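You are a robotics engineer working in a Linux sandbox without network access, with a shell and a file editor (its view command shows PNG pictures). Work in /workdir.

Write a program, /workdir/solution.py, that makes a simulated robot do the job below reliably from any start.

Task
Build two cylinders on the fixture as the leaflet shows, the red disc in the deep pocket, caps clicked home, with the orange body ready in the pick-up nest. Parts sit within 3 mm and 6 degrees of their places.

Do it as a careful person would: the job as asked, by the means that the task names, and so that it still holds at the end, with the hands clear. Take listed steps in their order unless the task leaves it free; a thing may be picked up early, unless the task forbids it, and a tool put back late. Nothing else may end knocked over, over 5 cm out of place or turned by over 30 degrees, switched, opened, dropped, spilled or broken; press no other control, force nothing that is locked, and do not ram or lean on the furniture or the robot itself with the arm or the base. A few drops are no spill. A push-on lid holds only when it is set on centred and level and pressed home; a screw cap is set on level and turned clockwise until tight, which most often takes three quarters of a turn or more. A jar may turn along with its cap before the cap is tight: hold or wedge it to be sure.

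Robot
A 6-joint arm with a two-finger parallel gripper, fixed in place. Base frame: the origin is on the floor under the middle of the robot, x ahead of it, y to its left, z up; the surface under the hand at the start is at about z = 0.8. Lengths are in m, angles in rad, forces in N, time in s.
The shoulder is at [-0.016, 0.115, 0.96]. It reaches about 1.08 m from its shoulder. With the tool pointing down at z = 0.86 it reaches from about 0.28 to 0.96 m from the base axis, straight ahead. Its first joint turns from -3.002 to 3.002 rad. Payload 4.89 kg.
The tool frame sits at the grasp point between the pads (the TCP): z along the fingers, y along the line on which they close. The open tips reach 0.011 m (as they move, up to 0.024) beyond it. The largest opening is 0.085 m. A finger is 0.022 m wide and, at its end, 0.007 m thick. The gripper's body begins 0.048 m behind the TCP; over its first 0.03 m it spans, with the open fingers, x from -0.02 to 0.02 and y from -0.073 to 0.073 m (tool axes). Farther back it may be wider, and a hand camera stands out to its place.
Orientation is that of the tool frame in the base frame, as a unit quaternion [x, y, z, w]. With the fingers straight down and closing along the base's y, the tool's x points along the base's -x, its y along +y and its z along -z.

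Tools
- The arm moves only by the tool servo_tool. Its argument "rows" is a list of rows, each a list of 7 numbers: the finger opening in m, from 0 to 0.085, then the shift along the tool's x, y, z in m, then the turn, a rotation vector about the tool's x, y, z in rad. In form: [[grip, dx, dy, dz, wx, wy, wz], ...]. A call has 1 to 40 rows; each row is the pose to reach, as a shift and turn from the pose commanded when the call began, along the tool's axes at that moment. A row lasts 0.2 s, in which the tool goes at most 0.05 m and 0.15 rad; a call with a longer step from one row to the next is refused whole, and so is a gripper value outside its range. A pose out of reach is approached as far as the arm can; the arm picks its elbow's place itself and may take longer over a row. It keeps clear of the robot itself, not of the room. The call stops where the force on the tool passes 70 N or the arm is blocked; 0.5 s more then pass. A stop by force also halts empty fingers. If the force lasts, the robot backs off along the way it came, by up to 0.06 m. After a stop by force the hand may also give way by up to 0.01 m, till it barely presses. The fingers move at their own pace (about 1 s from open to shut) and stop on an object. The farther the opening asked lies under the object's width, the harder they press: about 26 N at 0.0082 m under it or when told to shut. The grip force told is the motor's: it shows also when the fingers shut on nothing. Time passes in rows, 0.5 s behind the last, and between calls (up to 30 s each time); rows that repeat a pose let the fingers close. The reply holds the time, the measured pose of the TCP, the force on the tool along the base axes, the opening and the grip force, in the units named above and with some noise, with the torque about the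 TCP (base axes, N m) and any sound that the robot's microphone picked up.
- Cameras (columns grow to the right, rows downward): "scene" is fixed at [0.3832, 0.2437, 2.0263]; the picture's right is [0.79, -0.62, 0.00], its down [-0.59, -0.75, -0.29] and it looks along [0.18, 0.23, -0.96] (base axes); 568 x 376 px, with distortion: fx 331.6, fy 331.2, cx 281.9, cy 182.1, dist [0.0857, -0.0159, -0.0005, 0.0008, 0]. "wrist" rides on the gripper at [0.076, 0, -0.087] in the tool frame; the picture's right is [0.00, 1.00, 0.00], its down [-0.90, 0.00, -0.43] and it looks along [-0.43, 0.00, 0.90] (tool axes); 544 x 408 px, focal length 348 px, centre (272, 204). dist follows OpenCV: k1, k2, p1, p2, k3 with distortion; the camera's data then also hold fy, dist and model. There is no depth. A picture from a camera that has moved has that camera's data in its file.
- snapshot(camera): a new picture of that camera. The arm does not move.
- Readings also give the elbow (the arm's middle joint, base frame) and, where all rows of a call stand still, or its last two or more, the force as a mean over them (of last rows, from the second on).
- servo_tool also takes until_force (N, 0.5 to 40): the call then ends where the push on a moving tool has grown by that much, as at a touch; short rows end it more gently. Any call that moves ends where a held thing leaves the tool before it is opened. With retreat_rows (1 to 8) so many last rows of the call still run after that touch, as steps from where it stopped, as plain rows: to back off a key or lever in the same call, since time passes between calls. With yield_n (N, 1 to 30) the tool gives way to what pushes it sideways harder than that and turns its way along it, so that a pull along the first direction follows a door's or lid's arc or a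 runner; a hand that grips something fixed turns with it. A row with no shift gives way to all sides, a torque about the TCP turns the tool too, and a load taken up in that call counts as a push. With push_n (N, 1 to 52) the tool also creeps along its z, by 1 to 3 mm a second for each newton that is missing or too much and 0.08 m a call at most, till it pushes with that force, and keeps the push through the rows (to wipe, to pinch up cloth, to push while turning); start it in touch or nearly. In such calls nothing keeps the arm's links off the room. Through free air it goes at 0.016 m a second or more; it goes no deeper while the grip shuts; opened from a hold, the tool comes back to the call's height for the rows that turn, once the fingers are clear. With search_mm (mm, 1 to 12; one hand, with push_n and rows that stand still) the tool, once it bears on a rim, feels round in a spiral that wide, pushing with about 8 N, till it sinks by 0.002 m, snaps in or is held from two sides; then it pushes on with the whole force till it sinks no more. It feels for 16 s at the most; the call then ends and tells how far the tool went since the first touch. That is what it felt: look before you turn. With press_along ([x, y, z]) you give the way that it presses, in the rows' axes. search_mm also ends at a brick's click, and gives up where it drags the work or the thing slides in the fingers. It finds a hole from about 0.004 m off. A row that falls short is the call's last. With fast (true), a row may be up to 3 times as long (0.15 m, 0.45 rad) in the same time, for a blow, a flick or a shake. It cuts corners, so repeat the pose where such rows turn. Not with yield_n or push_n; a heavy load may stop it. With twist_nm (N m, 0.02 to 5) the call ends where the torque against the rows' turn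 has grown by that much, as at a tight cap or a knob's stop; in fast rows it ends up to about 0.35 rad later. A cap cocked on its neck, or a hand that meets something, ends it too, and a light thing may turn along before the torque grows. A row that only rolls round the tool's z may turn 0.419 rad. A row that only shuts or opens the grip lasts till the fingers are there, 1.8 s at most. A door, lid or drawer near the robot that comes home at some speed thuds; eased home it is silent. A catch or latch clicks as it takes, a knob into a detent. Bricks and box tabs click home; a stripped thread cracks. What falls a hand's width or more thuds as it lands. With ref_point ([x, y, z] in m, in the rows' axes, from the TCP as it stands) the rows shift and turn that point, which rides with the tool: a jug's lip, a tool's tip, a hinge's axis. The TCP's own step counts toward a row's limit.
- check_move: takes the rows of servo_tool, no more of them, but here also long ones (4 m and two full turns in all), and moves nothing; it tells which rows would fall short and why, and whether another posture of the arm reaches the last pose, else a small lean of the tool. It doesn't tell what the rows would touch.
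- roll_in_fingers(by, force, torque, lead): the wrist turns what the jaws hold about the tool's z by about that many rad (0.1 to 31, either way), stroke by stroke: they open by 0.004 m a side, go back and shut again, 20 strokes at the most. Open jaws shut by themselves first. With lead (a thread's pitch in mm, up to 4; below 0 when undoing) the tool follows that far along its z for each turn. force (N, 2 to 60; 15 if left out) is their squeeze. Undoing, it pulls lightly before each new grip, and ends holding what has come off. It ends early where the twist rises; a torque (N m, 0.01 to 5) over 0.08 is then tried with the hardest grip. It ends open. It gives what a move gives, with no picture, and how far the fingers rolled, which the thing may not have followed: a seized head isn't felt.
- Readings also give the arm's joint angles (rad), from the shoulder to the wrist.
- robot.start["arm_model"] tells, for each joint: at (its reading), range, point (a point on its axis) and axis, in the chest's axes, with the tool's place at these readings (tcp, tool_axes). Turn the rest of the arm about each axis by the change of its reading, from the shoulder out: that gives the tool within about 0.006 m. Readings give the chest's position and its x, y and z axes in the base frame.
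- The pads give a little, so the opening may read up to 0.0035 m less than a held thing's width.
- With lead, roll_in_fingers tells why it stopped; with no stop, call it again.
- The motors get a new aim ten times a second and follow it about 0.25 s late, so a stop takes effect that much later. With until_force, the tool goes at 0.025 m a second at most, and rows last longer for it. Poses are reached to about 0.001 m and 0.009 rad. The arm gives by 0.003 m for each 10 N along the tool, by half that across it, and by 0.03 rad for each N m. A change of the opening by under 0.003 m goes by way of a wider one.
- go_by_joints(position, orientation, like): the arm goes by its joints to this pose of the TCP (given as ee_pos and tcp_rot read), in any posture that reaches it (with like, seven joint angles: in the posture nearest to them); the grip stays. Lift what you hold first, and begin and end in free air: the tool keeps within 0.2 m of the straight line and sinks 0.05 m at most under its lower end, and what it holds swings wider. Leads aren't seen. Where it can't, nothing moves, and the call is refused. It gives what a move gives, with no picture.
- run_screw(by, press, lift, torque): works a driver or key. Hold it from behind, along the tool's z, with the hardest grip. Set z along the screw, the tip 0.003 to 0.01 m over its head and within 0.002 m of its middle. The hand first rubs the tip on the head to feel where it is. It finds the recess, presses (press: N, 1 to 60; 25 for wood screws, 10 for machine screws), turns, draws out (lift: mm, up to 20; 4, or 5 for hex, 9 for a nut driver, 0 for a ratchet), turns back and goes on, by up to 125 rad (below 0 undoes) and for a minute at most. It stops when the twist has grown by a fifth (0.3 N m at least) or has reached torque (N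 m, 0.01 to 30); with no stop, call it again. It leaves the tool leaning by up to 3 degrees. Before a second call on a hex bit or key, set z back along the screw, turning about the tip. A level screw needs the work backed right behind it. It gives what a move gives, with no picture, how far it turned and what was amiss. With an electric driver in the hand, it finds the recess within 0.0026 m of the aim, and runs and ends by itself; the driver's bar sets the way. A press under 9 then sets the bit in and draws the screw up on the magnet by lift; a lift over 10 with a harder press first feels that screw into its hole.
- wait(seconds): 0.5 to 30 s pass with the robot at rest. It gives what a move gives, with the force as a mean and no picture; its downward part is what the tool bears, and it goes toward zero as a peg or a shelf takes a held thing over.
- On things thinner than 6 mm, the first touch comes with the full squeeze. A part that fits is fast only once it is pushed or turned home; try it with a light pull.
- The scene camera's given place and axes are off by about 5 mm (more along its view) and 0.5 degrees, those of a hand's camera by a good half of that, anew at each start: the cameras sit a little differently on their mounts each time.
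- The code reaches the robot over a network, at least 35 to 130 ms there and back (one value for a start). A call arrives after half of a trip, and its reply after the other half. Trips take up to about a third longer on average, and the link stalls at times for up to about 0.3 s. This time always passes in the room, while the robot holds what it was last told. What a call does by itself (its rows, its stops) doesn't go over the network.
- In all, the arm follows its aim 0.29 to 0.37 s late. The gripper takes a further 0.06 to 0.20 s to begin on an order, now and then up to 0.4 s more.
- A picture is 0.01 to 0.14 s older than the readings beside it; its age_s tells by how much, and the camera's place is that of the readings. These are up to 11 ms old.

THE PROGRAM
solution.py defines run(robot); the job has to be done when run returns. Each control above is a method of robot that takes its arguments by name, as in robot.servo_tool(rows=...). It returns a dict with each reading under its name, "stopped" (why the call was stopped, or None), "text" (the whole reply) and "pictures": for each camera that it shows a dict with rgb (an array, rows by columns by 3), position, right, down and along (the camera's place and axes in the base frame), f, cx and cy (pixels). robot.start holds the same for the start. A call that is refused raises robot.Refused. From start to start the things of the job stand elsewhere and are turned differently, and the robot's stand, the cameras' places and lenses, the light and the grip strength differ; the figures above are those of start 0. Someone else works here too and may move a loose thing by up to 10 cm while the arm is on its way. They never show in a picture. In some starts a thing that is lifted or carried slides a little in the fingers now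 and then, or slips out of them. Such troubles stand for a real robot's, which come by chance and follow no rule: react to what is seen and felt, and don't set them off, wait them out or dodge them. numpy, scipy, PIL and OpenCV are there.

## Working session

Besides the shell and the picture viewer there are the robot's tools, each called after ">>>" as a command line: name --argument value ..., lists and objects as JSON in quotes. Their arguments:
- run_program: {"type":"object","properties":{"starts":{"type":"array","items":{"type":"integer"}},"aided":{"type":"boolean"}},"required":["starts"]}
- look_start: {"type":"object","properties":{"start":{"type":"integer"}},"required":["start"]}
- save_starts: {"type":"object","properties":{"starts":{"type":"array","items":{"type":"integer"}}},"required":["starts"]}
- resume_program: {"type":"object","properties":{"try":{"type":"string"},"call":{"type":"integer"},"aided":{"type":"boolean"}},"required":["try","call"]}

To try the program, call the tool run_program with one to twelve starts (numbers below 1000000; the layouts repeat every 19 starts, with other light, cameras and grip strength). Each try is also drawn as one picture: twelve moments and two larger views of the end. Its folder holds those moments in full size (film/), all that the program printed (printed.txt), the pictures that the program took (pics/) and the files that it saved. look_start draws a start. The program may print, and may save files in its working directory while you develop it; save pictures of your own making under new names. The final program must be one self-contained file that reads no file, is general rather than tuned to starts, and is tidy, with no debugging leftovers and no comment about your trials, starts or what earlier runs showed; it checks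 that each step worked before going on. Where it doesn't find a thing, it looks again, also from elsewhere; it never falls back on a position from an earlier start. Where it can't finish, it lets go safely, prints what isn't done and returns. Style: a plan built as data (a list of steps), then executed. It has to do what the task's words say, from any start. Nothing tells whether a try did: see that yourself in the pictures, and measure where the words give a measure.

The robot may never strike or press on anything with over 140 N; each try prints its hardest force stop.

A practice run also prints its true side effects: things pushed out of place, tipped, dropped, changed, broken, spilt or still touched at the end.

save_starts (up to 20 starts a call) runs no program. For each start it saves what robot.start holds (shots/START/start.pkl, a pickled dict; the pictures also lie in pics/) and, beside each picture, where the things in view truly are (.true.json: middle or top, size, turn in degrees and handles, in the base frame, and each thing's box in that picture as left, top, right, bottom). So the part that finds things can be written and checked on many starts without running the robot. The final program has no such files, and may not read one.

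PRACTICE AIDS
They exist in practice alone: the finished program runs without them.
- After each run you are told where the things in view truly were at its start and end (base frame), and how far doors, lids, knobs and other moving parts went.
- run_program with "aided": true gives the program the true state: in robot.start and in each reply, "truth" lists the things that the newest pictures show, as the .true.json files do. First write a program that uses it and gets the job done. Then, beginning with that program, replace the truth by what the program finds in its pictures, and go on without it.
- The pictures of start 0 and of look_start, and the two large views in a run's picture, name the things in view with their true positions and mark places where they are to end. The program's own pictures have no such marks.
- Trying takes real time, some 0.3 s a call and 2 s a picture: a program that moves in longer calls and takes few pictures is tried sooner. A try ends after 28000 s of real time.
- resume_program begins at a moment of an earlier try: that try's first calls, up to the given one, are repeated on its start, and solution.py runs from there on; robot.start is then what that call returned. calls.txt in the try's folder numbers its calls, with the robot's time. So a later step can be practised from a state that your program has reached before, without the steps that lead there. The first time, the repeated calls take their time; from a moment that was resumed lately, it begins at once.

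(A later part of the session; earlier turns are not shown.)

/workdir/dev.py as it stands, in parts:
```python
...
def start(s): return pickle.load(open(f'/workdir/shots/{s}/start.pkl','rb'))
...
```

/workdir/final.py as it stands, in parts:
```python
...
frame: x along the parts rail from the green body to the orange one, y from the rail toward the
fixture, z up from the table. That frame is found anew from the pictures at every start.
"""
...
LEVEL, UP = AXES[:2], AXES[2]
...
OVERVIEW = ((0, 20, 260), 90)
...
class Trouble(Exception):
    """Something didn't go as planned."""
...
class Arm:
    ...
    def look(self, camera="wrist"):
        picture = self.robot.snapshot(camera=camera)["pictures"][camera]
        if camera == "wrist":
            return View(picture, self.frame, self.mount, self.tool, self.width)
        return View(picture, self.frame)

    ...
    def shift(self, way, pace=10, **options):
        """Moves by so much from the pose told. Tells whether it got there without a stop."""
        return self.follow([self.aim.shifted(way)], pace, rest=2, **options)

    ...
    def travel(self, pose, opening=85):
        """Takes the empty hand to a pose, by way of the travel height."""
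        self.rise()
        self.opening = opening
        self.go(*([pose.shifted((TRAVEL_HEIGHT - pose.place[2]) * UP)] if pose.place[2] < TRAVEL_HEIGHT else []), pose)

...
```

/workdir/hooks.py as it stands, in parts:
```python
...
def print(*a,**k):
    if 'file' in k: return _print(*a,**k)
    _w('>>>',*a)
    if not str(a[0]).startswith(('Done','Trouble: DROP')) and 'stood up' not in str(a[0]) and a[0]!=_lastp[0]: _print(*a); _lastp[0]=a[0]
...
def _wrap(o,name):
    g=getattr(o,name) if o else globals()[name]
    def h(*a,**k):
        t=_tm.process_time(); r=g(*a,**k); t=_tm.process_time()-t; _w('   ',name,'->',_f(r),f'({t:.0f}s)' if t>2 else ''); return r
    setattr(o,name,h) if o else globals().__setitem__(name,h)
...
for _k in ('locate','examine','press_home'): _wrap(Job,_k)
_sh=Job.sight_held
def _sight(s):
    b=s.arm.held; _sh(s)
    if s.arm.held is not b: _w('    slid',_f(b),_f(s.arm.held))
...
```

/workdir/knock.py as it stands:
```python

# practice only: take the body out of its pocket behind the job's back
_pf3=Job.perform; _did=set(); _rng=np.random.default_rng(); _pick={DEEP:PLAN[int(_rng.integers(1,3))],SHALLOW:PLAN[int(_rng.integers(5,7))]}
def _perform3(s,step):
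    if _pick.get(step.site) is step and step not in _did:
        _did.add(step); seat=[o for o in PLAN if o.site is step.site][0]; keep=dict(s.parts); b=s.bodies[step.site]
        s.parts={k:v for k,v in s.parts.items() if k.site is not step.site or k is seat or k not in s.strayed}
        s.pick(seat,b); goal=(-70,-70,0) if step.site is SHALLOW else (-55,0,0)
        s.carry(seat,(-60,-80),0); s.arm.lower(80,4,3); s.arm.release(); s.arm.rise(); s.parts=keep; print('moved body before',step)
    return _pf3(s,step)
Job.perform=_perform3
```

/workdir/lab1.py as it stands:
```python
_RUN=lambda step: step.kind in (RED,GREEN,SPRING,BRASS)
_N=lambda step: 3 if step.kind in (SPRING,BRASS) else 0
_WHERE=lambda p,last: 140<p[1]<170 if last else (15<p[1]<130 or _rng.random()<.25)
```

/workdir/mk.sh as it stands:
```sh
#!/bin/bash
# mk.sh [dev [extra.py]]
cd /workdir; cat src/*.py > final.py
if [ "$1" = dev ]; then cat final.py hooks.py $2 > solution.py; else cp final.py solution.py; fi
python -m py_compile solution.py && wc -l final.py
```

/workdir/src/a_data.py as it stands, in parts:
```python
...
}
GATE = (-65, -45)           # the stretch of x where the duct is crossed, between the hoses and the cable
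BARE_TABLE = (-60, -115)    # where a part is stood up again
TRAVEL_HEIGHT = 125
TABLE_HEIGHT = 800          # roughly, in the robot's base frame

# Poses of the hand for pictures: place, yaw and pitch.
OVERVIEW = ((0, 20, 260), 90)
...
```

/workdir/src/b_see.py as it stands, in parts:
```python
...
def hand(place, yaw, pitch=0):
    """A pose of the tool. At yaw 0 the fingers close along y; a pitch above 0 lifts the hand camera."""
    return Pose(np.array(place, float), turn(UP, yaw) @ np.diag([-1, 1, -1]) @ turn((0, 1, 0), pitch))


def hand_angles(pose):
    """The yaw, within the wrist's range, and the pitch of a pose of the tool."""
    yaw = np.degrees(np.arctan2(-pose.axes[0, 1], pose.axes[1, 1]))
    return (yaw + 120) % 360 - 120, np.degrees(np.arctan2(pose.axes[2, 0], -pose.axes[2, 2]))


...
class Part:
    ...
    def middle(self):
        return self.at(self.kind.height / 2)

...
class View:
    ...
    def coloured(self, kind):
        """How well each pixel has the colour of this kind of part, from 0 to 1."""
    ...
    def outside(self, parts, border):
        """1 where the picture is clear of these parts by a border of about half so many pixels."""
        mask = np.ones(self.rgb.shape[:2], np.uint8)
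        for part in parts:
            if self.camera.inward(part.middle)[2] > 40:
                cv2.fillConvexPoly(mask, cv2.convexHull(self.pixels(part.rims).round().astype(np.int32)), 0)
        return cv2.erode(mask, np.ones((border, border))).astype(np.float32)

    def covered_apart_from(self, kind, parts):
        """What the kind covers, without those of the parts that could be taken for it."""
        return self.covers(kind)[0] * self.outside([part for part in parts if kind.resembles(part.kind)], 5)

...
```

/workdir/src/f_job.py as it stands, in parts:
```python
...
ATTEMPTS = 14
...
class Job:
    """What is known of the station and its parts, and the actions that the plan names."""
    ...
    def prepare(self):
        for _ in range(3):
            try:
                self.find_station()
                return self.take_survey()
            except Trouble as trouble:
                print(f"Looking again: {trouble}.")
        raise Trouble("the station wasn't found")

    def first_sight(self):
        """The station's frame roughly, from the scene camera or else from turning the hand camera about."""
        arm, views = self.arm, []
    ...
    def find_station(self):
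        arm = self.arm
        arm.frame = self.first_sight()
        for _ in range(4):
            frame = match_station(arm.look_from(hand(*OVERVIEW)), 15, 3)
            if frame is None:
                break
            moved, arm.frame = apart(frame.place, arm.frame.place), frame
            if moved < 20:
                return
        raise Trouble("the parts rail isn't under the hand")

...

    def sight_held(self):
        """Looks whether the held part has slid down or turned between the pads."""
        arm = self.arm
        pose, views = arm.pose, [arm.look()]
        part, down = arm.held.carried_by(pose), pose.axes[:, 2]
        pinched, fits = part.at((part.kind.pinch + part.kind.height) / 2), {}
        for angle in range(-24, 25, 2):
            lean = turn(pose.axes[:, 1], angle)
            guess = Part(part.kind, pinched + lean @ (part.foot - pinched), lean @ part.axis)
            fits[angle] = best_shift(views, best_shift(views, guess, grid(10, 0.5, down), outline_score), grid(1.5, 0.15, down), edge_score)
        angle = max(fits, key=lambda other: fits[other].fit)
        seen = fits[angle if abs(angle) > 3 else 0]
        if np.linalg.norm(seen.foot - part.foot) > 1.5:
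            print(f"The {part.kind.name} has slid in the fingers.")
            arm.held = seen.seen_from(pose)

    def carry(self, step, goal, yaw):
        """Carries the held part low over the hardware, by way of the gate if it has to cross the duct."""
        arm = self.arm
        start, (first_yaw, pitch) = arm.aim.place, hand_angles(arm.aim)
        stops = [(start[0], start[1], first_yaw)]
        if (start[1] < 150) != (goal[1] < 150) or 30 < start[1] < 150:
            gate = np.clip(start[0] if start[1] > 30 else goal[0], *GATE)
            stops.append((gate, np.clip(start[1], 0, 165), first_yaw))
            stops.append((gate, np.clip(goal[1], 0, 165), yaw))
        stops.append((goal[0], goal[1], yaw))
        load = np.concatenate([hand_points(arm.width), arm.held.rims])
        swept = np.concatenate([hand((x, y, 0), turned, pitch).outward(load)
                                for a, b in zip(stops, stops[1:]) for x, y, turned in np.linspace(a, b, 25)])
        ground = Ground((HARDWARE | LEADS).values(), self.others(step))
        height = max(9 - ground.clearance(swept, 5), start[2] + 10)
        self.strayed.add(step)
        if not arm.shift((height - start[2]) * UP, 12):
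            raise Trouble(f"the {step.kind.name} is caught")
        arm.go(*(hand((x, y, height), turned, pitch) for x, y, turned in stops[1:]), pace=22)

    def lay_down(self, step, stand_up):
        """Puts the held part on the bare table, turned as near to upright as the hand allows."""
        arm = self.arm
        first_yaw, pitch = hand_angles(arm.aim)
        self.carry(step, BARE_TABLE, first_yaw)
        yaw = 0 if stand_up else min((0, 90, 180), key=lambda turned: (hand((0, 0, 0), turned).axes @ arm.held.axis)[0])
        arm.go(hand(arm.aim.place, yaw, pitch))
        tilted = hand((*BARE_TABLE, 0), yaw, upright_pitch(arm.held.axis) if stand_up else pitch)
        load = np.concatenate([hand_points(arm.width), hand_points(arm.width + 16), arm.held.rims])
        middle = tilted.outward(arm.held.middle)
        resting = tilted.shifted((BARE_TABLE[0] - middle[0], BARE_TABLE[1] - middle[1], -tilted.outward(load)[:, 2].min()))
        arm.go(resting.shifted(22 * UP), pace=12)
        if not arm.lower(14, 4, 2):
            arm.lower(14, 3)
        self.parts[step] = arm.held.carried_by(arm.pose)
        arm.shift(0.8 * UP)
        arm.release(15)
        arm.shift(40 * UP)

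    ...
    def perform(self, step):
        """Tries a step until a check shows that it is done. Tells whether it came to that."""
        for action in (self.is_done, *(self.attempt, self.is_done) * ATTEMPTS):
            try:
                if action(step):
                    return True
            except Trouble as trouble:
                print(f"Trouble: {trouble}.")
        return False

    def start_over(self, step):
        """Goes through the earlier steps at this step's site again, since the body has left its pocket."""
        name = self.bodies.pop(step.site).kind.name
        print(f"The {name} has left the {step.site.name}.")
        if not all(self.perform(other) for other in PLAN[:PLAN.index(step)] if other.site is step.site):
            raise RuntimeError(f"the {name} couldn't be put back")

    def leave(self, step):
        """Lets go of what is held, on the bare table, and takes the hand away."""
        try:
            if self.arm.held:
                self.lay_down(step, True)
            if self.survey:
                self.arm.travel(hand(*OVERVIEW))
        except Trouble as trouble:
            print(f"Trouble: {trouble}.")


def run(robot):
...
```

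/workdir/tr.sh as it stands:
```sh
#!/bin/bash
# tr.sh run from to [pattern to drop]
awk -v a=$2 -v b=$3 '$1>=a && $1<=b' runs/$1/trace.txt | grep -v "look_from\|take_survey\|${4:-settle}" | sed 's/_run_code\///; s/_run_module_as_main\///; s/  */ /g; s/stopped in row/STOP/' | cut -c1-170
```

```bash
cd /workdir; cp -r src src_v22; python - <<'EOF'
import re
def sub(f,a,b):
    s=open(f).read(); assert s.count(a)==1,(f,a,s.count(a)); open(f,'w').write(s.replace(a,b))
f='src/f_job.py'
sub(f,'''    def sight_held(self):
        """Looks whether the held part has slid down or turned between the pads."""
        arm = self.arm
        pose, views = arm.pose, [arm.look()]
''','''    def sight_held(self, view):
        """Looks whether the held part has slid down or turned between the pads."""
        arm = self.arm
        pose, views = arm.pose, [view]
''')
sub(f,'''    def lay_down(self, step, stand_up):
        """Puts the held part on the bare table, turned as near to upright as the hand allows."""
        arm = self.arm
        first_yaw, pitch = hand_angles(arm.aim)
        self.carry(step, BARE_TABLE, first_yaw)
''','''    def lay_down(self, step, stand_up, spot=BARE_TABLE):
        """Puts the held part on the bare table, turned as near to upright as the hand allows."""
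        arm = self.arm
        first_yaw, pitch = hand_angles(arm.aim)
        self.carry(step, spot, first_yaw)
''')
sub(f,'''        tilted = hand((*BARE_TABLE, 0), yaw,''','''        tilted = hand((*spot, 0), yaw,''')
sub(f,'''(BARE_TABLE[0] - middle[0], BARE_TABLE[1] - middle[1], -tilted''','''(spot[0] - middle[0], spot[1] - middle[1], -tilted''')
sub(f,'''        arm = self.arm
        self.carry(step, goal, step.site.yaw)
        if step.kind.rings:
            self.sight_held()
''','''        arm, body = self.arm, self.bodies.get(step.site)
        self.carry(step, goal, step.site.yaw)
        view = arm.look()
        if body and view.share_in_colour(body) < 0.05:
            self.lay_down(step, True, WAITING_PLACE)
            self.start_over(step)
            raise Trouble(f"the {step.kind.name} had to wait for its body")
        if step.kind.rings:
            self.sight_held(view)
''')
sub('src/b_see.py','''    def covered_apart_from(self''','''    def share_in_colour(self, part):
        """How much of the area where a part should be has its colour."""
        inside = 1 - self.outside([part], 1)
        return (self.coloured(part.kind) * inside).sum() / max(inside.sum(), 1)

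    def covered_apart_from(self''')
sub('src/a_data.py','''GATE = (-65, -45)           # the stretch of x where the duct is crossed, between the hoses and the cable
BARE_TABLE = (-60, -115)    # where a part is stood up again
TRAVEL_HEIGHT = 125
TABLE_HEIGHT = 800          # roughly, in the robot's base frame
''','''GATE = (-65, -45)               # the stretch of x where the duct is crossed, between the hoses and the cable
BARE_TABLE = (-60, -115)        # where a part is stood up again
WAITING_PLACE = (-170, -115)    # where a part waits while its body is put back
TRAVEL_HEIGHT = 125
TABLE_HEIGHT = 800              # roughly, in the robot's base frame
''')
sub('hooks.py','''def _sight(s):
    b=s.arm.held; _sh(s)''','''def _sight(s,v):
    b=s.arm.held; _sh(s,v)''')
sub('hooks.py','''_sh=Job.sight_held''','''_wrap(View,'share_in_colour')
_sh=Job.sight_held''')
EOF
./mk.sh dev knock.py
```

```text
1417 final.py
```

>>> run_program --starts '[115,116,117]' --aided true

```text
start 115: the program ran to its end; ended at 943 s after 476 calls; force stops 0; side effects: none; picture: runs/023_start115/film.png
truly, at the start (base frame, m): red disc part middle [0.753, 0.322, 0.839], turned -45.0 degrees; wide white piston middle [0.588, 0.217, 0.816], turned -45.0 degrees; copper spring middle [0.547, 0.265, 0.813], turned 21.0 degrees; green practice body middle [0.511, 0.293, 0.819], turned -45.0 degrees; narrow brass piston middle [0.703, 0.086, 0.816], turned -91.0 degrees; orange practice body middle [0.795, 0.009, 0.819], turned -45.0 degrees; yellow practice cap middle [0.629, 0.176, 0.811], turned -45.0 degrees; yellow practice cap middle [0.678, 0.127, 0.811], turned -45.0 degrees; upper coils middle [0.547, 0.265, 0.821], slid to 0.0 (shut 0.0,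 open 0.008); upper coils middle [0.379, 0.557, 0.817], slid to 0.0 (shut 0.0, open 0.008); spare end cap middle [0.338, 0.532, 0.807], turned -45.0 degrees; coil spring middle [0.379, 0.557, 0.809], turned 121.0 degrees; upper coils middle [0.366, 0.578, 0.817], slid to 0.0 (shut 0.0, open 0.008); coil spring middle [0.366, 0.578, 0.809], turned -128.0 degrees; upper coils middle [0.347, 0.593, 0.817], slid to 0.0 (shut 0.0, open 0.008); narrow aluminium piston middle [0.409, 0.604, 0.812], turned -45.0 degrees
truly, at the end (base frame, m): red disc part middle [0.72, 0.357, 0.826], turned -45.0 degrees; green practice body middle [0.754, 0.323, 0.839], turned -45.0 degrees; orange practice body middle [0.645, 0.456, 0.842], turned -45.0 degrees; yellow practice cap middle [0.72, 0.357, 0.84], turned -46.0 degrees; yellow practice cap middle [0.754, 0.323, 0.853], turned 0.0 degrees; practice parts rail middle [0.653, 0.151, 0.803], turned -45.0 degrees; upper coils middle [0.888, 0.2, 0.929], slid to 0.0 (shut 0.0, open 0.008); spring feeder slide middle [0.88, 0.209, 0.826], slid to 0.0 (shut 0.0, open 0.066); end cap middle [1.042, 0.301, 0.936], turned -45.0 degrees
truly, parts that move: upper coils slides from 0 (shut) to 8 (open) mm: 0 at the start, 0 to 0 on the way, 0 at the end; spring feeder slide slides from 0 (shut) to 66 (open) mm: 0 at the start, 0 to 0 on the way, 0 at the end; clamp knob turns from 0 (shut) to 180 (open) degrees: 0 at the start, 0 to 0 on the way, 0 at the end; slotted stop bar slides from 0 (shut) to 40 (open) mm: 0 at the start, 0 to 0 on the way, 0 at the end; cap pusher slides from 0 (shut) to 83 (open) mm: 0 at the start, 0 to 0 on the way, 0 at the end; height probe slides from 0 (shut) to 64 (open) mm: 0 at the start, 0 to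 0 on the way, 0 at the end
moved body before copper spring to the deep pocket
The red disc has left the deep pocket.
Trouble: the copper spring had to wait for its body.
moved body before narrow brass piston to the shallow pocket
The green body has left the shallow pocket.
Trouble: the narrow brass piston had to wait for its body.
The job is done.

start 116: the program ran to its end; ended at 1010 s after 541 calls; force stops 0; side effects: none; picture: runs/023_start116/film.png
truly, at the start (base frame, m): red disc part middle [0.789, 0.499, 0.839], turned -45.0 degrees; wide white piston middle [0.623, 0.394, 0.816], turned -45.0 degrees; green practice body middle [0.546, 0.47, 0.819], turned -45.0 degrees; narrow brass piston middle [0.754, 0.263, 0.816], turned -45.0 degrees; orange practice body middle [0.831, 0.186, 0.819], turned -45.0 degrees; yellow practice cap middle [0.664, 0.353, 0.811], turned -45.0 degrees; yellow practice cap middle [0.713, 0.304, 0.811], turned -45.0 degrees; upper coils middle [0.79, 0.227, 0.821], slid to 0.0 (shut 0.0, open 0.008); practice parts rail middle [0.689, 0.328, 0.803], turned -45.0 degrees
truly, at the end (base frame, m): red disc part middle [0.756, 0.533, 0.826], turned -45.0 degrees; green practice body middle [0.789, 0.499, 0.839], turned -30.0 degrees; orange practice body middle [0.68, 0.635, 0.842], turned -45.0 degrees; yellow practice cap middle [0.756, 0.533, 0.84], turned -45.0 degrees; yellow practice cap middle [0.789, 0.499, 0.853], turned 0.0 degrees; practice parts rail middle [0.689, 0.328, 0.803], turned -45.0 degrees; upper coils middle [0.924, 0.378, 0.929], slid to 0.0 (shut 0.0, open 0.008); spring feeder slide middle [0.915, 0.386, 0.826], slid to 0.0 (shut 0.0, open 0.066); end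 cap middle [1.077, 0.478, 0.936], turned -45.0 degrees; end cap middle [1.077, 0.478, 0.927], turned -45.0 degrees
truly, parts that move: upper coils slides from 0 (shut) to 8 (open) mm: 0 at the start, 0 to 2.6 on the way, 0 at the end; spring feeder slide slides from 0 (shut) to 66 (open) mm: 0 at the start, 0 to 0 on the way, 0 at the end; clamp knob turns from 0 (shut) to 180 (open) degrees: 0 at the start, 0 to 0 on the way, 0 at the end; height probe slides from 0 (shut) to 64 (open) mm: 0 at the start, 0 to 0 on the way, 0 at the end; slotted stop bar slides from 0 (shut) to 40 (open) mm: 0 at the start, 0 to 0 on the way, 0 at the end
moved body before wide white piston to the deep pocket
The red disc has left the deep pocket.
Trouble: the red disc is no longer under the hand.
The red disc isn't where it was.
Trouble: the wide white piston had to wait for its body.
moved body before narrow brass piston to the shallow pocket
The green body has left the shallow pocket.
Trouble: the narrow brass piston had to wait for its body.
The job is done.

start 117: the program ran to its end; ended at 1152 s after 603 calls; force stops 0; side effects: none; picture: runs/023_start117/film.png
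truly, at the start (base frame, m): red disc part middle [0.789, 0.428, 0.839], turned -45.0 degrees; wide white piston middle [0.63, 0.317, 0.816], turned -45.0 degrees; copper spring middle [0.595, 0.353, 0.813], turned -45.0 degrees; green practice body middle [0.554, 0.394, 0.819], turned -45.0 degrees; narrow brass piston middle [0.762, 0.186, 0.816], turned -45.0 degrees; copper spring middle [0.797, 0.15, 0.813], turned -45.0 degrees; orange practice body middle [0.838, 0.109, 0.819], turned -45.0 degrees; yellow practice cap middle [0.671, 0.276, 0.811], turned -45.0 degrees; yellow practice cap middle [0.721, 0.227, 0.811], turned -45.0 degrees; spare end cap middle [0.373, 0.638, 0.807], turned -45.0 degrees; spare end cap middle [0.338, 0.673, 0.807], turned -45.0 degrees; upper coils middle [0.415, 0.663, 0.817], slid to 0.0 (shut 0.0, open 0.008); coil spring middle [0.415, 0.663, 0.809], turned 121.0 degrees; wide-bore cylinder body middle [0.291, 0.722, 0.815], turned 127.0 degrees; upper coils middle [0.401, 0.684, 0.817], slid to 0.0 (shut 0.0, open 0.008); upper coils middle [0.382, 0.7, 0.817], slid to 0.0 (shut 0.0, open 0.008)
truly, at the end (base frame, m): red disc part middle [0.756, 0.462, 0.826], turned -45.0 degrees; green practice body middle [0.789, 0.429, 0.839], turned -58.0 degrees; orange practice body middle [0.68, 0.563, 0.842], turned -45.0 degrees; yellow practice cap middle [0.756, 0.462, 0.84], turned -45.0 degrees; yellow practice cap middle [0.789, 0.429, 0.853], turned 0.0 degrees; upper coils middle [0.924, 0.307, 0.929], slid to 0.0 (shut 0.0, open 0.008); practice parts rail middle [0.696, 0.252, 0.803], turned -45.0 degrees; spring feeder slide middle [0.915, 0.315, 0.826], slid to 0.0 (shut 0.0, open 0.066); end cap middle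 [1.078, 0.407, 0.91], turned -45.0 degrees
truly, parts that move: upper coils slides from 0 (shut) to 8 (open) mm: 0 at the start, 0 to 2.7 on the way, 0 at the end; spring feeder slide slides from 0 (shut) to 66 (open) mm: 0 at the start, 0 to 0 on the way, 0 at the end; cap pusher slides from 0 (shut) to 83 (open) mm: 0 at the start, 0 to 0 on the way, 0 at the end; slotted stop bar slides from 0 (shut) to 40 (open) mm: 0 at the start, 0 to 0 on the way, 0 at the end; clamp knob turns from 0 (shut) to 180 (open) degrees: 0 at the start, 0 to 0 on the way, 0 at the end
moved body before copper spring to the deep pocket
The red disc has left the deep pocket.
Trouble: the copper spring had to wait for its body.
moved body before narrow brass piston to the shallow pocket
The green body has left the shallow pocket.
Trouble: the narrow brass piston had to wait for its body.
Trouble: the yellow cap slipped out of the fingers.
The yellow cap has slid in the fingers.
The job is done.
```

```bash
cd /workdir; for r in runs/023_*; do echo $r $(grep share_in_colour $r/trace.txt | awk '{printf "%.2f ", $NF}'); done; ./mk.sh dev "lab.py lab1.py"
```

```text
runs/023_start115 0.65 0.00 0.63 0.31 0.00 0.59 0.53 0.30
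runs/023_start116 0.00 0.65 0.65 0.35 0.00 0.57 0.55 0.30
runs/023_start117 0.66 0.00 0.65 0.35 0.00 0.61 0.54 0.32
1417 final.py
```

>>> run_program --starts '[118,119,120,121]' --aided true

```text
start 118: the program ran to its end; ended at 1249 s after 618 calls; force stops 0; side effects: none; picture: runs/024_start118/film.png
truly, at the start (base frame, m): red disc part middle [0.789, 0.428, 0.839], turned -45.0 degrees; wide white piston middle [0.623, 0.323, 0.816], turned -45.0 degrees; copper spring middle [0.587, 0.359, 0.813], turned -45.0 degrees; green practice body middle [0.546, 0.4, 0.819], turned -45.0 degrees; narrow brass piston middle [0.754, 0.192, 0.816], turned -45.0 degrees; copper spring middle [0.79, 0.157, 0.813], turned -45.0 degrees; orange practice body middle [0.831, 0.116, 0.819], turned -45.0 degrees; yellow practice cap middle [0.664, 0.282, 0.811], turned -45.0 degrees; yellow practice cap middle [0.713, 0.233, 0.811], turned -45.0 degrees; practice parts rail middle [0.689, 0.258, 0.803], turned -45.0 degrees; upper coils middle [0.587, 0.359, 0.821], slid to 0.0 (shut 0.0, open 0.008); upper coils middle [0.79, 0.157, 0.821], slid to 0.0 (shut 0.0, open 0.008)
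truly, at the end (base frame, m): red disc part middle [0.755, 0.462, 0.826], turned -45.0 degrees; wide white piston middle [0.623, 0.323, 0.816], turned -45.0 degrees; green practice body middle [0.789, 0.429, 0.839], turned -31.0 degrees; narrow brass piston middle [0.79, 0.429, 0.838], turned 58.0 degrees; orange practice body middle [0.831, 0.116, 0.819], turned -45.0 degrees; yellow practice cap middle [0.664, 0.281, 0.811], turned -42.0 degrees; yellow practice cap middle [0.713, 0.233, 0.811], turned -45.0 degrees; upper coils middle [0.924, 0.307, 0.929], slid to 0.0 (shut 0.0, open 0.008); practice parts rail middle [0.689, 0.258, 0.803], turned -45.0 degrees; upper coils middle [0.789, 0.43, 0.846], slid to 0.0 (shut 0.0, open 0.008); upper coils middle [0.755, 0.463, 0.83], slid to 0.0 (shut 0.0, open 0.008); spring feeder slide middle [0.915, 0.315, 0.826], slid to 0.0 (shut 0.0, open 0.066); end cap middle [1.077, 0.408, 0.91], turned -45.0 degrees
truly, parts that move: upper coils slides from 0 (shut) to 8 (open) mm: 0 at the start, 0 to 0.5 on the way, 0 at the end; spring feeder slide slides from 0 (shut) to 66 (open) mm: 0 at the start, 0 to 0 on the way, 0 at the end; slotted stop bar slides from 0 (shut) to 40 (open) mm: 0 at the start, 0 to 0 on the way, 0 at the end; clamp knob turns from 0 (shut) to 180 (open) degrees: 0 at the start, 0 to 0 on the way, 0 at the end; cap pusher slides from 0 (shut) to 83 (open) mm: 0 at the start, 0 to 0 on the way, 0 at the end
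The job is done.

start 119: the program ran to its end; ended at 1056 s after 543 calls; force stops 0; side effects: none; picture: runs/024_start119/film.png
truly, at the start (base frame, m): red disc part middle [0.824, 0.464, 0.839], turned -45.0 degrees; wide white piston middle [0.658, 0.359, 0.816], turned -45.0 degrees; copper spring middle [0.61, 0.383, 0.813], turned 40.0 degrees; green practice body middle [0.582, 0.435, 0.819], turned -45.0 degrees; narrow brass piston middle [0.79, 0.227, 0.816], turned -45.0 degrees; orange practice body middle [0.866, 0.151, 0.819], turned -45.0 degrees; yellow practice cap middle [0.699, 0.317, 0.811], turned -45.0 degrees; yellow practice cap middle [0.749, 0.268, 0.811], turned -45.0 degrees; upper coils middle [0.61, 0.383, 0.821], slid to 0.0 (shut 0.0, open 0.008); spare end cap middle [0.409, 0.673, 0.807], turned -45.0 degrees; upper coils middle [0.45, 0.698, 0.817], slid to 0.0 (shut 0.0, open 0.008); coil spring middle [0.45, 0.698, 0.809], turned 121.0 degrees; upper coils middle [0.436, 0.719, 0.817], slid to 0.0 (shut 0.0, open 0.008)
truly, at the end (base frame, m): red disc part middle [0.791, 0.497, 0.826], turned -45.0 degrees; wide white piston middle [0.658, 0.359, 0.816], turned -45.0 degrees; green practice body middle [0.823, 0.463, 0.839], turned -45.0 degrees; narrow brass piston middle [0.824, 0.464, 0.838], turned -123.0 degrees; orange practice body middle [0.866, 0.151, 0.819], turned -45.0 degrees; yellow practice cap middle [0.699, 0.315, 0.811], turned -47.0 degrees; yellow practice cap middle [0.749, 0.268, 0.811], turned -45.0 degrees; practice parts rail middle [0.724, 0.293, 0.803], turned -45.0 degrees; upper coils middle [0.823, 0.463, 0.846], slid to 0.0 (shut 0.0, open 0.008);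 upper coils middle [0.79, 0.497, 0.83], slid to 0.0 (shut 0.0, open 0.008); spring feeder slide middle [0.951, 0.35, 0.826], slid to 0.0 (shut 0.0, open 0.066); end cap middle [1.113, 0.443, 0.936], turned -45.0 degrees
truly, parts that move: upper coils slides from 0 (shut) to 8 (open) mm: 0 at the start, 0 to 8 on the way, 0 at the end; spring feeder slide slides from 0 (shut) to 66 (open) mm: 0 at the start, 0 to 0 on the way, 0 at the end; slotted stop bar slides from 0 (shut) to 40 (open) mm: 0 at the start, 0 to 0 on the way, 0 at the end; clamp knob turns from 0 (shut) to 180 (open) degrees: 0 at the start, 0 to 0 on the way, 0 at the end; cap pusher slides from 0 (shut) to 83 (open) mm: 0 at the start, 0 to 0 on the way, 0 at the end; height probe slides from 0 (shut) to 64 (open) mm: 0 at the start, 0 to 0 on the way, 0 at the end
The job is done.

start 120: the program ran to its end; ended at 1217 s after 635 calls; force stops 0; side effects: none; picture: runs/024_start120/film.png
truly, at the start (base frame, m): red disc part middle [0.824, 0.393, 0.839], turned -45.0 degrees; wide white piston middle [0.658, 0.288, 0.816], turned -45.0 degrees; copper spring middle [0.623, 0.323, 0.813], turned -45.0 degrees; green practice body middle [0.582, 0.364, 0.819], turned -45.0 degrees; narrow brass piston middle [0.79, 0.157, 0.816], turned -45.0 degrees; copper spring middle [0.815, 0.128, 0.813], turned -57.0 degrees; orange practice body middle [0.866, 0.08, 0.819], turned -45.0 degrees; yellow practice cap middle [0.699, 0.247, 0.811], turned -45.0 degrees; yellow practice cap middle [0.749, 0.198, 0.811], turned -45.0 degrees; upper coils middle [0.815, 0.128, 0.821], slid to 0.0 (shut 0.0, open 0.008); practice parts rail middle [0.724, 0.222, 0.803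], turned -45.0 degrees
truly, at the end (base frame, m): red disc part middle [0.791, 0.427, 0.826], turned -45.0 degrees; wide white piston middle [0.658, 0.288, 0.816], turned -45.0 degrees; green practice body middle [0.824, 0.394, 0.839], turned -45.0 degrees; narrow brass piston middle [0.824, 0.393, 0.838], turned -100.0 degrees; orange practice body middle [0.866, 0.08, 0.819], turned -45.0 degrees; yellow practice cap middle [0.699, 0.251, 0.811], turned -45.0 degrees; yellow practice cap middle [0.749, 0.198, 0.811], turned -45.0 degrees; practice parts rail middle [0.724, 0.222, 0.803], turned -45.0 degrees; upper coils middle [0.959, 0.272, 0.929], slid to 0.0 (shut 0.0, open 0.008); upper coils middle [0.825, 0.394, 0.846], slid to 0.0 (shut 0.0, open 0.008); upper coils middle [0.791, 0.428, 0.83], slid to 0.0 (shut 0.0, open 0.008); spring feeder slide middle [0.951, 0.28, 0.826], slid to 0.0 (shut 0.0, open 0.066)
truly, parts that move: upper coils slides from 0 (shut) to 8 (open) mm: 0 at the start, 0 to 8 on the way, 0 at the end; spring feeder slide slides from 0 (shut) to 66 (open) mm: 0 at the start, 0 to 0 on the way, 0 at the end; slotted stop bar slides from 0 (shut) to 40 (open) mm: 0 at the start, 0 to 0 on the way, 0 at the end; clamp knob turns from 0 (shut) to 180 (open) degrees: 0 at the start, 0 to 0 on the way, 0 at the end; cap pusher slides from 0 (shut) to 83 (open) mm: 0 at the start, 0 to 0 on the way, 0 at the end
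Trouble: the narrow brass piston slipped out of the fingers.
The job is done.

start 121: the program ran to its end; ended at 1039 s after 572 calls; force stops 1, the hardest at 70 N; side effects: none; picture: runs/024_start121/film.png
truly, at the start (base frame, m): red disc part middle [0.789, 0.499, 0.839], turned -45.0 degrees; wide white piston middle [0.623, 0.394, 0.816], turned -45.0 degrees; copper spring middle [0.588, 0.429, 0.813], turned -45.0 degrees; green practice body middle [0.547, 0.47, 0.819], turned -45.0 degrees; narrow brass piston middle [0.766, 0.254, 0.816], turned 126.0 degrees; copper spring middle [0.79, 0.227, 0.813], turned -45.0 degrees; orange practice body middle [0.831, 0.186, 0.819], turned -45.0 degrees; yellow practice cap middle [0.664, 0.353, 0.811], turned -45.0 degrees; yellow practice cap middle [0.713, 0.303, 0.811], turned -45.0 degrees; upper coils middle [0.588, 0.429, 0.821], slid to 0.0 (shut 0.0, open 0.008); practice parts rail middle [0.689, 0.328, 0.803], turned -45.0 degrees
truly, at the end (base frame, m): red disc part middle [0.756, 0.534, 0.826], turned -45.0 degrees; wide white piston middle [0.623, 0.394, 0.816], turned -45.0 degrees; green practice body middle [0.789, 0.5, 0.839], turned -45.0 degrees; narrow brass piston middle [0.79, 0.5, 0.838], turned 76.0 degrees; orange practice body middle [0.831, 0.186, 0.819], turned -45.0 degrees; yellow practice cap middle [0.664, 0.353, 0.811], turned -45.0 degrees; yellow practice cap middle [0.713, 0.303, 0.811], turned -45.0 degrees; practice parts rail middle [0.689, 0.328, 0.803], turned -45.0 degrees; upper coils middle [0.924, 0.377, 0.929], slid to 0.0 (shut 0.0, open 0.008); upper coils middle [0.789, 0.5, 0.846], slid to 0.0 (shut 0.0, open 0.008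); upper coils middle [0.756, 0.533, 0.83], slid to 0.0 (shut 0.0, open 0.008); spring feeder slide middle [0.915, 0.386, 0.826], slid to 0.0 (shut 0.0, open 0.066); end cap middle [1.078, 0.478, 0.91], turned -45.0 degrees
truly, parts that move: upper coils slides from 0 (shut) to 8 (open) mm: 0 at the start, 0 to 8 on the way, 0 at the end; spring feeder slide slides from 0 (shut) to 66 (open) mm: 0 at the start, 0 to 0 on the way, 0 at the end; slotted stop bar slides from 0 (shut) to 40 (open) mm: 0 at the start, 0 to 0 on the way, 0 at the end; clamp knob turns from 0 (shut) to 180 (open) degrees: 0 at the start, 0 to 0 on the way, 0 at the end; cap pusher slides from 0 (shut) to 83 (open) mm: 0 at the start, 0 to 0 on the way, 0 at the end
Trouble: the copper spring is caught.
The job is done.
```

```bash
cd /workdir; n=$(grep -n "is caught" runs/024_start121/trace.txt | head -1 | cut -d: -f2 | cut -d' ' -f1); echo $n; ./tr.sh 024_start121 $((n-32)) $((n+25)) "travel/_go\|settle"
```

```text
508
478 refine <green [-50.5, 192.4, 27.0] ax fit 0.93>
478 gleam_in_bore -> 0.10 
492 likely_places -> [[-61.8 157.1 4. ] [-65.8 149.1 32. ] [-69.8 145.1 64. ]] 
498 likely_places -> [[-63.8 155.1 12. ] [-61.8 169.1 -16. ] [-81.8 147.1 -16. ]] 
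498 fit_any_pose -> <copper [-73.16, 151.56, 6.88] ax [0.95, 0.29, 0.08] fit 0.91> (3s)
498 examine -> <copper [-73.16, 151.56, 6.88] ax [0.95, 0.29, 0.08] fit 0.91> (3s)
498 locate -> <copper [-73.16, 151.56, 6.88] ax [0.95, 0.29, 0.08] fit 0.91> (4s)
498 >>> The copper spring has fallen over and is stood up again.
498 plan_grasp -> <grasp [-63.4 153.5 25.3] [90. 0.] op 36 w 24 sure False cost 17.4> 
505 look _attempt/pick/confirm [-63.9 154.2 83. ] | copper s [-59.3 155.3 8.6] t90 | green pr [-50.9 192.1 39.6] t0 | narrow b [-50.2 192.8 38.6] t0
506 reach_down/lower/shift t 895.4 [-64. 153.4 25. ] [90.1 0.3] F [ 0. 0. -0.1] w 36.0 
507 _attempt/pick/grip t 897.7 [-64. 153.4 25. ] [90.1 0.3] F [ 0.1 -0. -0. ] w 12.0 
508 lay_down/carry/shift t 899.3 [-64. 153.2 58.4] [90. -0.1] foot [-73.1 151.6 40.2] F [-0.6 -0.6 -0.1] w 12.0 STOP 5: the force on 
508 >>> Trouble: the copper spring is caught.
509 lay_down/carry/shift t 900.6 [-64.2 153.2 70.2] [90. -0.1] foot [-73.2 151.6 52. ] F [-0.1 -0.2 0.2] w 12.0 
510 carry/_go/go t 904.7 [ -60.6 -115.9 70.6] [90. -0.1] foot [ -69.7 -117.6 52.4] F [-0.3 -0.3 -0. ] w 12.0 
511 lay_down/_go/go t 908.6 [ -60.6 -114.6 69.4] [0. 0.] foot [ -62.3 -105.5 51.3] F [-0.1 -0. 0. ] w 12.0 
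512 lay_down/_go/go t 911.1 [ -71.3 -113.7 47.9] [ -0. -39.8] foot [ -61. -104.6 32.9] F [ 0.1 -0. 0.3] w 12.0 
513 lay_down/lower/shift t 913.9 [ -71.7 -114.6 33.5] [ -0. -39.8] foot [ -61.4 -105.4 18.5] F [-0.1 -0.2 0.1] w 12.0 
514 lay_down/lower/shift t 916.6 [ -73.4 -114. 26.3] [ -0. -39.8] foot [ -63.1 -104.9 11.3] F [-0.8 0.3 0.2] w 12.0 STOP 11: the force o 
515 _attempt/lay_down/shift t 917.9 [ -72.1 -114.1 27.4] [ -0. -39.8] foot [ -61.7 -104.9 12.4] F [-0.1 0.2 0.2] w 12.0 
516 lay_down/release/grip t 919.6 [ -72.1 -114.1 27.4] [ -0. -39.8] F [-0. 0.1 0. ] w 28.4 
517 _attempt/lay_down/shift t 921.7 [ -72. -113.4 68.2] [ -0. -39.8] F [ 0.1 -0.2 -0.1] w 28.4 
524 likely_places -> [[ -69.3 -118.6 7.8] [ -67.3 -132.6 33.8]] 
524 fit_any_pose -> <copper [-68.78, -128.7, 8.4] ax [0.0, 1.0, 0.0] fit 0.98> 
524 examine -> <copper [-68.78, -128.7, 8.4] ax [0.0, 1.0, 0.0] fit 0.98> (2s)
524 locate -> <copper [-68.78, -128.7, 8.4] ax [0.0, 1.0, 0.0] fit 0.98> (2s)
524 >>> The copper spring has fallen over and is stood up again.
524 plan_grasp -> <grasp [ -68.8 -118.4 25.8] [-85. 0.] op 29 w 15 sure True cost -3.0> 
529 look _attempt/pick/confirm [ -69.3 -118. 48. ] | copper s [ -68.3 -122.6 8.6] t90
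530 reach_down/lower/shift t 952.3 [ -69.5 -120.5 24.4] [-85.1 -0.1] F [-0.2 0. 0.2] w 29.1 
532 _attempt/pick/grip t 955.5 [ -68.8 -118.5 25.4] [-85.1 -0.1] F [-0.2 0.3 0. ] w 15.6 
533 lay_down/carry/shift t 956.8 [ -68.9 -118.4 36.3] [-85.1 -0.1] foot [ -68.1 -128.6 19.3] F [-0.1 -0.4 0.2] w 15.6 
```

```bash
cd /workdir; df -h . | tail -1; du -sh runs; python - <<'EOF'
def sub(f,a,b):
    s=open(f).read(); assert s.count(a)==1,(f,a,s.count(a)); open(f,'w').write(s.replace(a,b))
f='src/f_job.py'
sub(f,'''        if not arm.shift((height - start[2]) * UP, 12):''','''        if not arm.shift((height - start[2]) * UP, 12, until_force=30):''')
sub(f,'''(self.is_done, *(self.attempt, self.is_done) * ATTEMPTS):''','''[self.is_done] + [self.attempt, self.is_done] * ATTEMPTS:''')
sub(f,'''        try:
            if self.arm.held:
                self.lay_down(step, True)
            if self.survey:
                self.arm.travel(hand(*OVERVIEW))
        except Trouble as trouble:
            print(f"Trouble: {trouble}.")
''','''        for _ in range(3):
            try:
                if self.arm.held:
                    self.lay_down(step, True)
                if self.survey:
                    self.arm.travel(hand(*OVERVIEW))
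                return
            except Trouble as trouble:
                print(f"Trouble: {trouble}.")
''')
sub('src/a_data.py',"That frame is found anew from the pictures at every start.","That frame is measured in the pictures before the work begins.")
EOF
./mk.sh; python -m pyflakes final.py 2>&1 | head; awk 'length>120 {print FILENAME": "FNR": "length}' src/*.py | wc -l; awk 'length>120 {print FILENAME":"FNR": "$0}' src/*.py
```

```text
/dev/vda        252G  7.6G   74G  10% /
5.1G	runs
1419 final.py
python3.13: No module named pyflakes
25
src/a_data.py:59: CAP = Kind("yellow cap", ((15.7, 0, 4), (20, 4, 9)), 4.5, (0, 1, -1), (49, 11, 0.27), rings=((4.1, 9), (4.1, 0), (14.2, 0)))
src/a_data.py:103: FIXTURE_OUTLINE = ([[(-129, 166.3), (-8.2, 166.3), (-8.2, 217.6), (-129, 217.6), (-129, 166.3)]], [(-98.2, 191.9, 23.3)], 30)
src/a_data.py:105:                  [(-243, 197), (-231, 188.1), (-209, 187.4), (-198.4, 202.6), (-204.9, 223.4), (-217, 232.3)]], [], 38.3)
src/a_data.py:151:     OVERVIEW, ((170, -40, 240), 90), ((60, 0, 190), 0), ((0, -20, 130), 0), ((-70, 0, 125), 0, 25), ((-170, -40, 240), 90),
src/b_see.py:178:                 tests = (spread - off) / 4 + 0.5, (saturation - least * (1 - self.glare / 2)) / 0.15, (saturation * value - 8) / 10
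src/b_see.py:228:         return sample(image, pixels - shift) - sample(image, pixels + shift), sample(self.free, pixels) * ~self.screened(points)
src/b_see.py:310:                 own.append((part.foot + np.outer(heights, axis) + radius * outward, ones * axis, ones * outward, ones[:, 0] > 0))
src/b_see.py:336:     score = np.max([seen_mean(*view.steps(cover, outline.points, outline.normals, kind.blur)) for cover in view.covers(kind)], 0)
src/b_see.py:355:         scores = [line_score(view, kind.tint, own.points, own.normals, reach, np.where(own.outline, 0.6, 1)) for own in pieces]
src/c_find.py:142:     return np.mean([line_score(view, part.kind.tint, points[None], view.normals(points, tangents), 1) for view in views])
src/c_find.py:189:         light, *beside = (sample(lustre, view.pixels(middles[:, None] + radius * outward)) for radius in (bright, *dark))
src/d_arm.py:49:         rows = [[self.opening / 1000, *(step.place / 1000), *Rotation.from_matrix(step.axes).as_rotvec()] for step in steps]
src/d_arm.py:84:             if np.linalg.norm(miss.place) < 6 * allowed and Rotation.from_matrix(miss.axes).magnitude() < 0.025 * allowed:
src/d_arm.py:124:             self.follow([self.aim.shifted(20 * UP), self.aim.shifted(max(TRAVEL_HEIGHT - self.aim.place[2], 20) * UP)], 18, rest=1)
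src/e_grasp.py:35:         self.discs = np.array([(*part.at((bottom + top) / 2)[:2], radius, part.at(top)[2] if part.tilt < 5 else part.rims[:, 2].max())
src/e_grasp.py:50:     return [(left, right, front, back, top) for left, right, front, back, top in (HARDWARE | LEADS if leads else HARDWARE).values()
src/e_grasp.py:65:     yaws = [*np.arange(-75, 196, 15), *(() if standing else np.clip((heading + np.array([-60, 120])) % 360 - 120, *YAW_RANGE))]
src/e_grasp.py:91:             left_over = Part(kind, UP, hand((0, 0, 0), 0, upright_pitch(axis)).axes @ axis).tilt if sure else part.tilt + 20
src/e_grasp.py:92:             cost = (0.1 * max(left_over - 22, 0) + 3 * (not square) + 0.02 * abs(pitch) + abs(along) * (0.3 if standing else 0.05)
src/e_grasp.py:102:         return grasp.cost + 0.004 * abs(hand_angles(grasp.pose)[0] - yaw) + 2 * np.sum(gaps < 20) + 4 * np.sum(gaps < 1.8)
src/f_job.py:85:             close = [view for view in views if view.camera.inward(middle)[2] < 240 and view.shows(Part(CAP, middle), 0.95)]
src/f_job.py:169:         if any(kind.resembles(other.kind) and np.linalg.norm(part.middle - other.middle) < 0.4 * other.kind.radius for other in others):
src/f_job.py:181:         above = 8 - Ground(boxes_around(part.middle), [part, *self.others(step)]).clearance(grasp.pose.outward(hand_points(grasp.opening)), 12)
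src/f_job.py:233:             fits[angle] = best_shift(views, best_shift(views, guess, grid(10, 0.5, down), outline_score), grid(1.5, 0.15, down), edge_score)
src/f_job.py:349:             views = [self.arm.look_from(hand(body.foot + (47, -14, TRAVEL_HEIGHT - body.foot[2]), 0)), *self.inspect(body.middle, (90,))]
```

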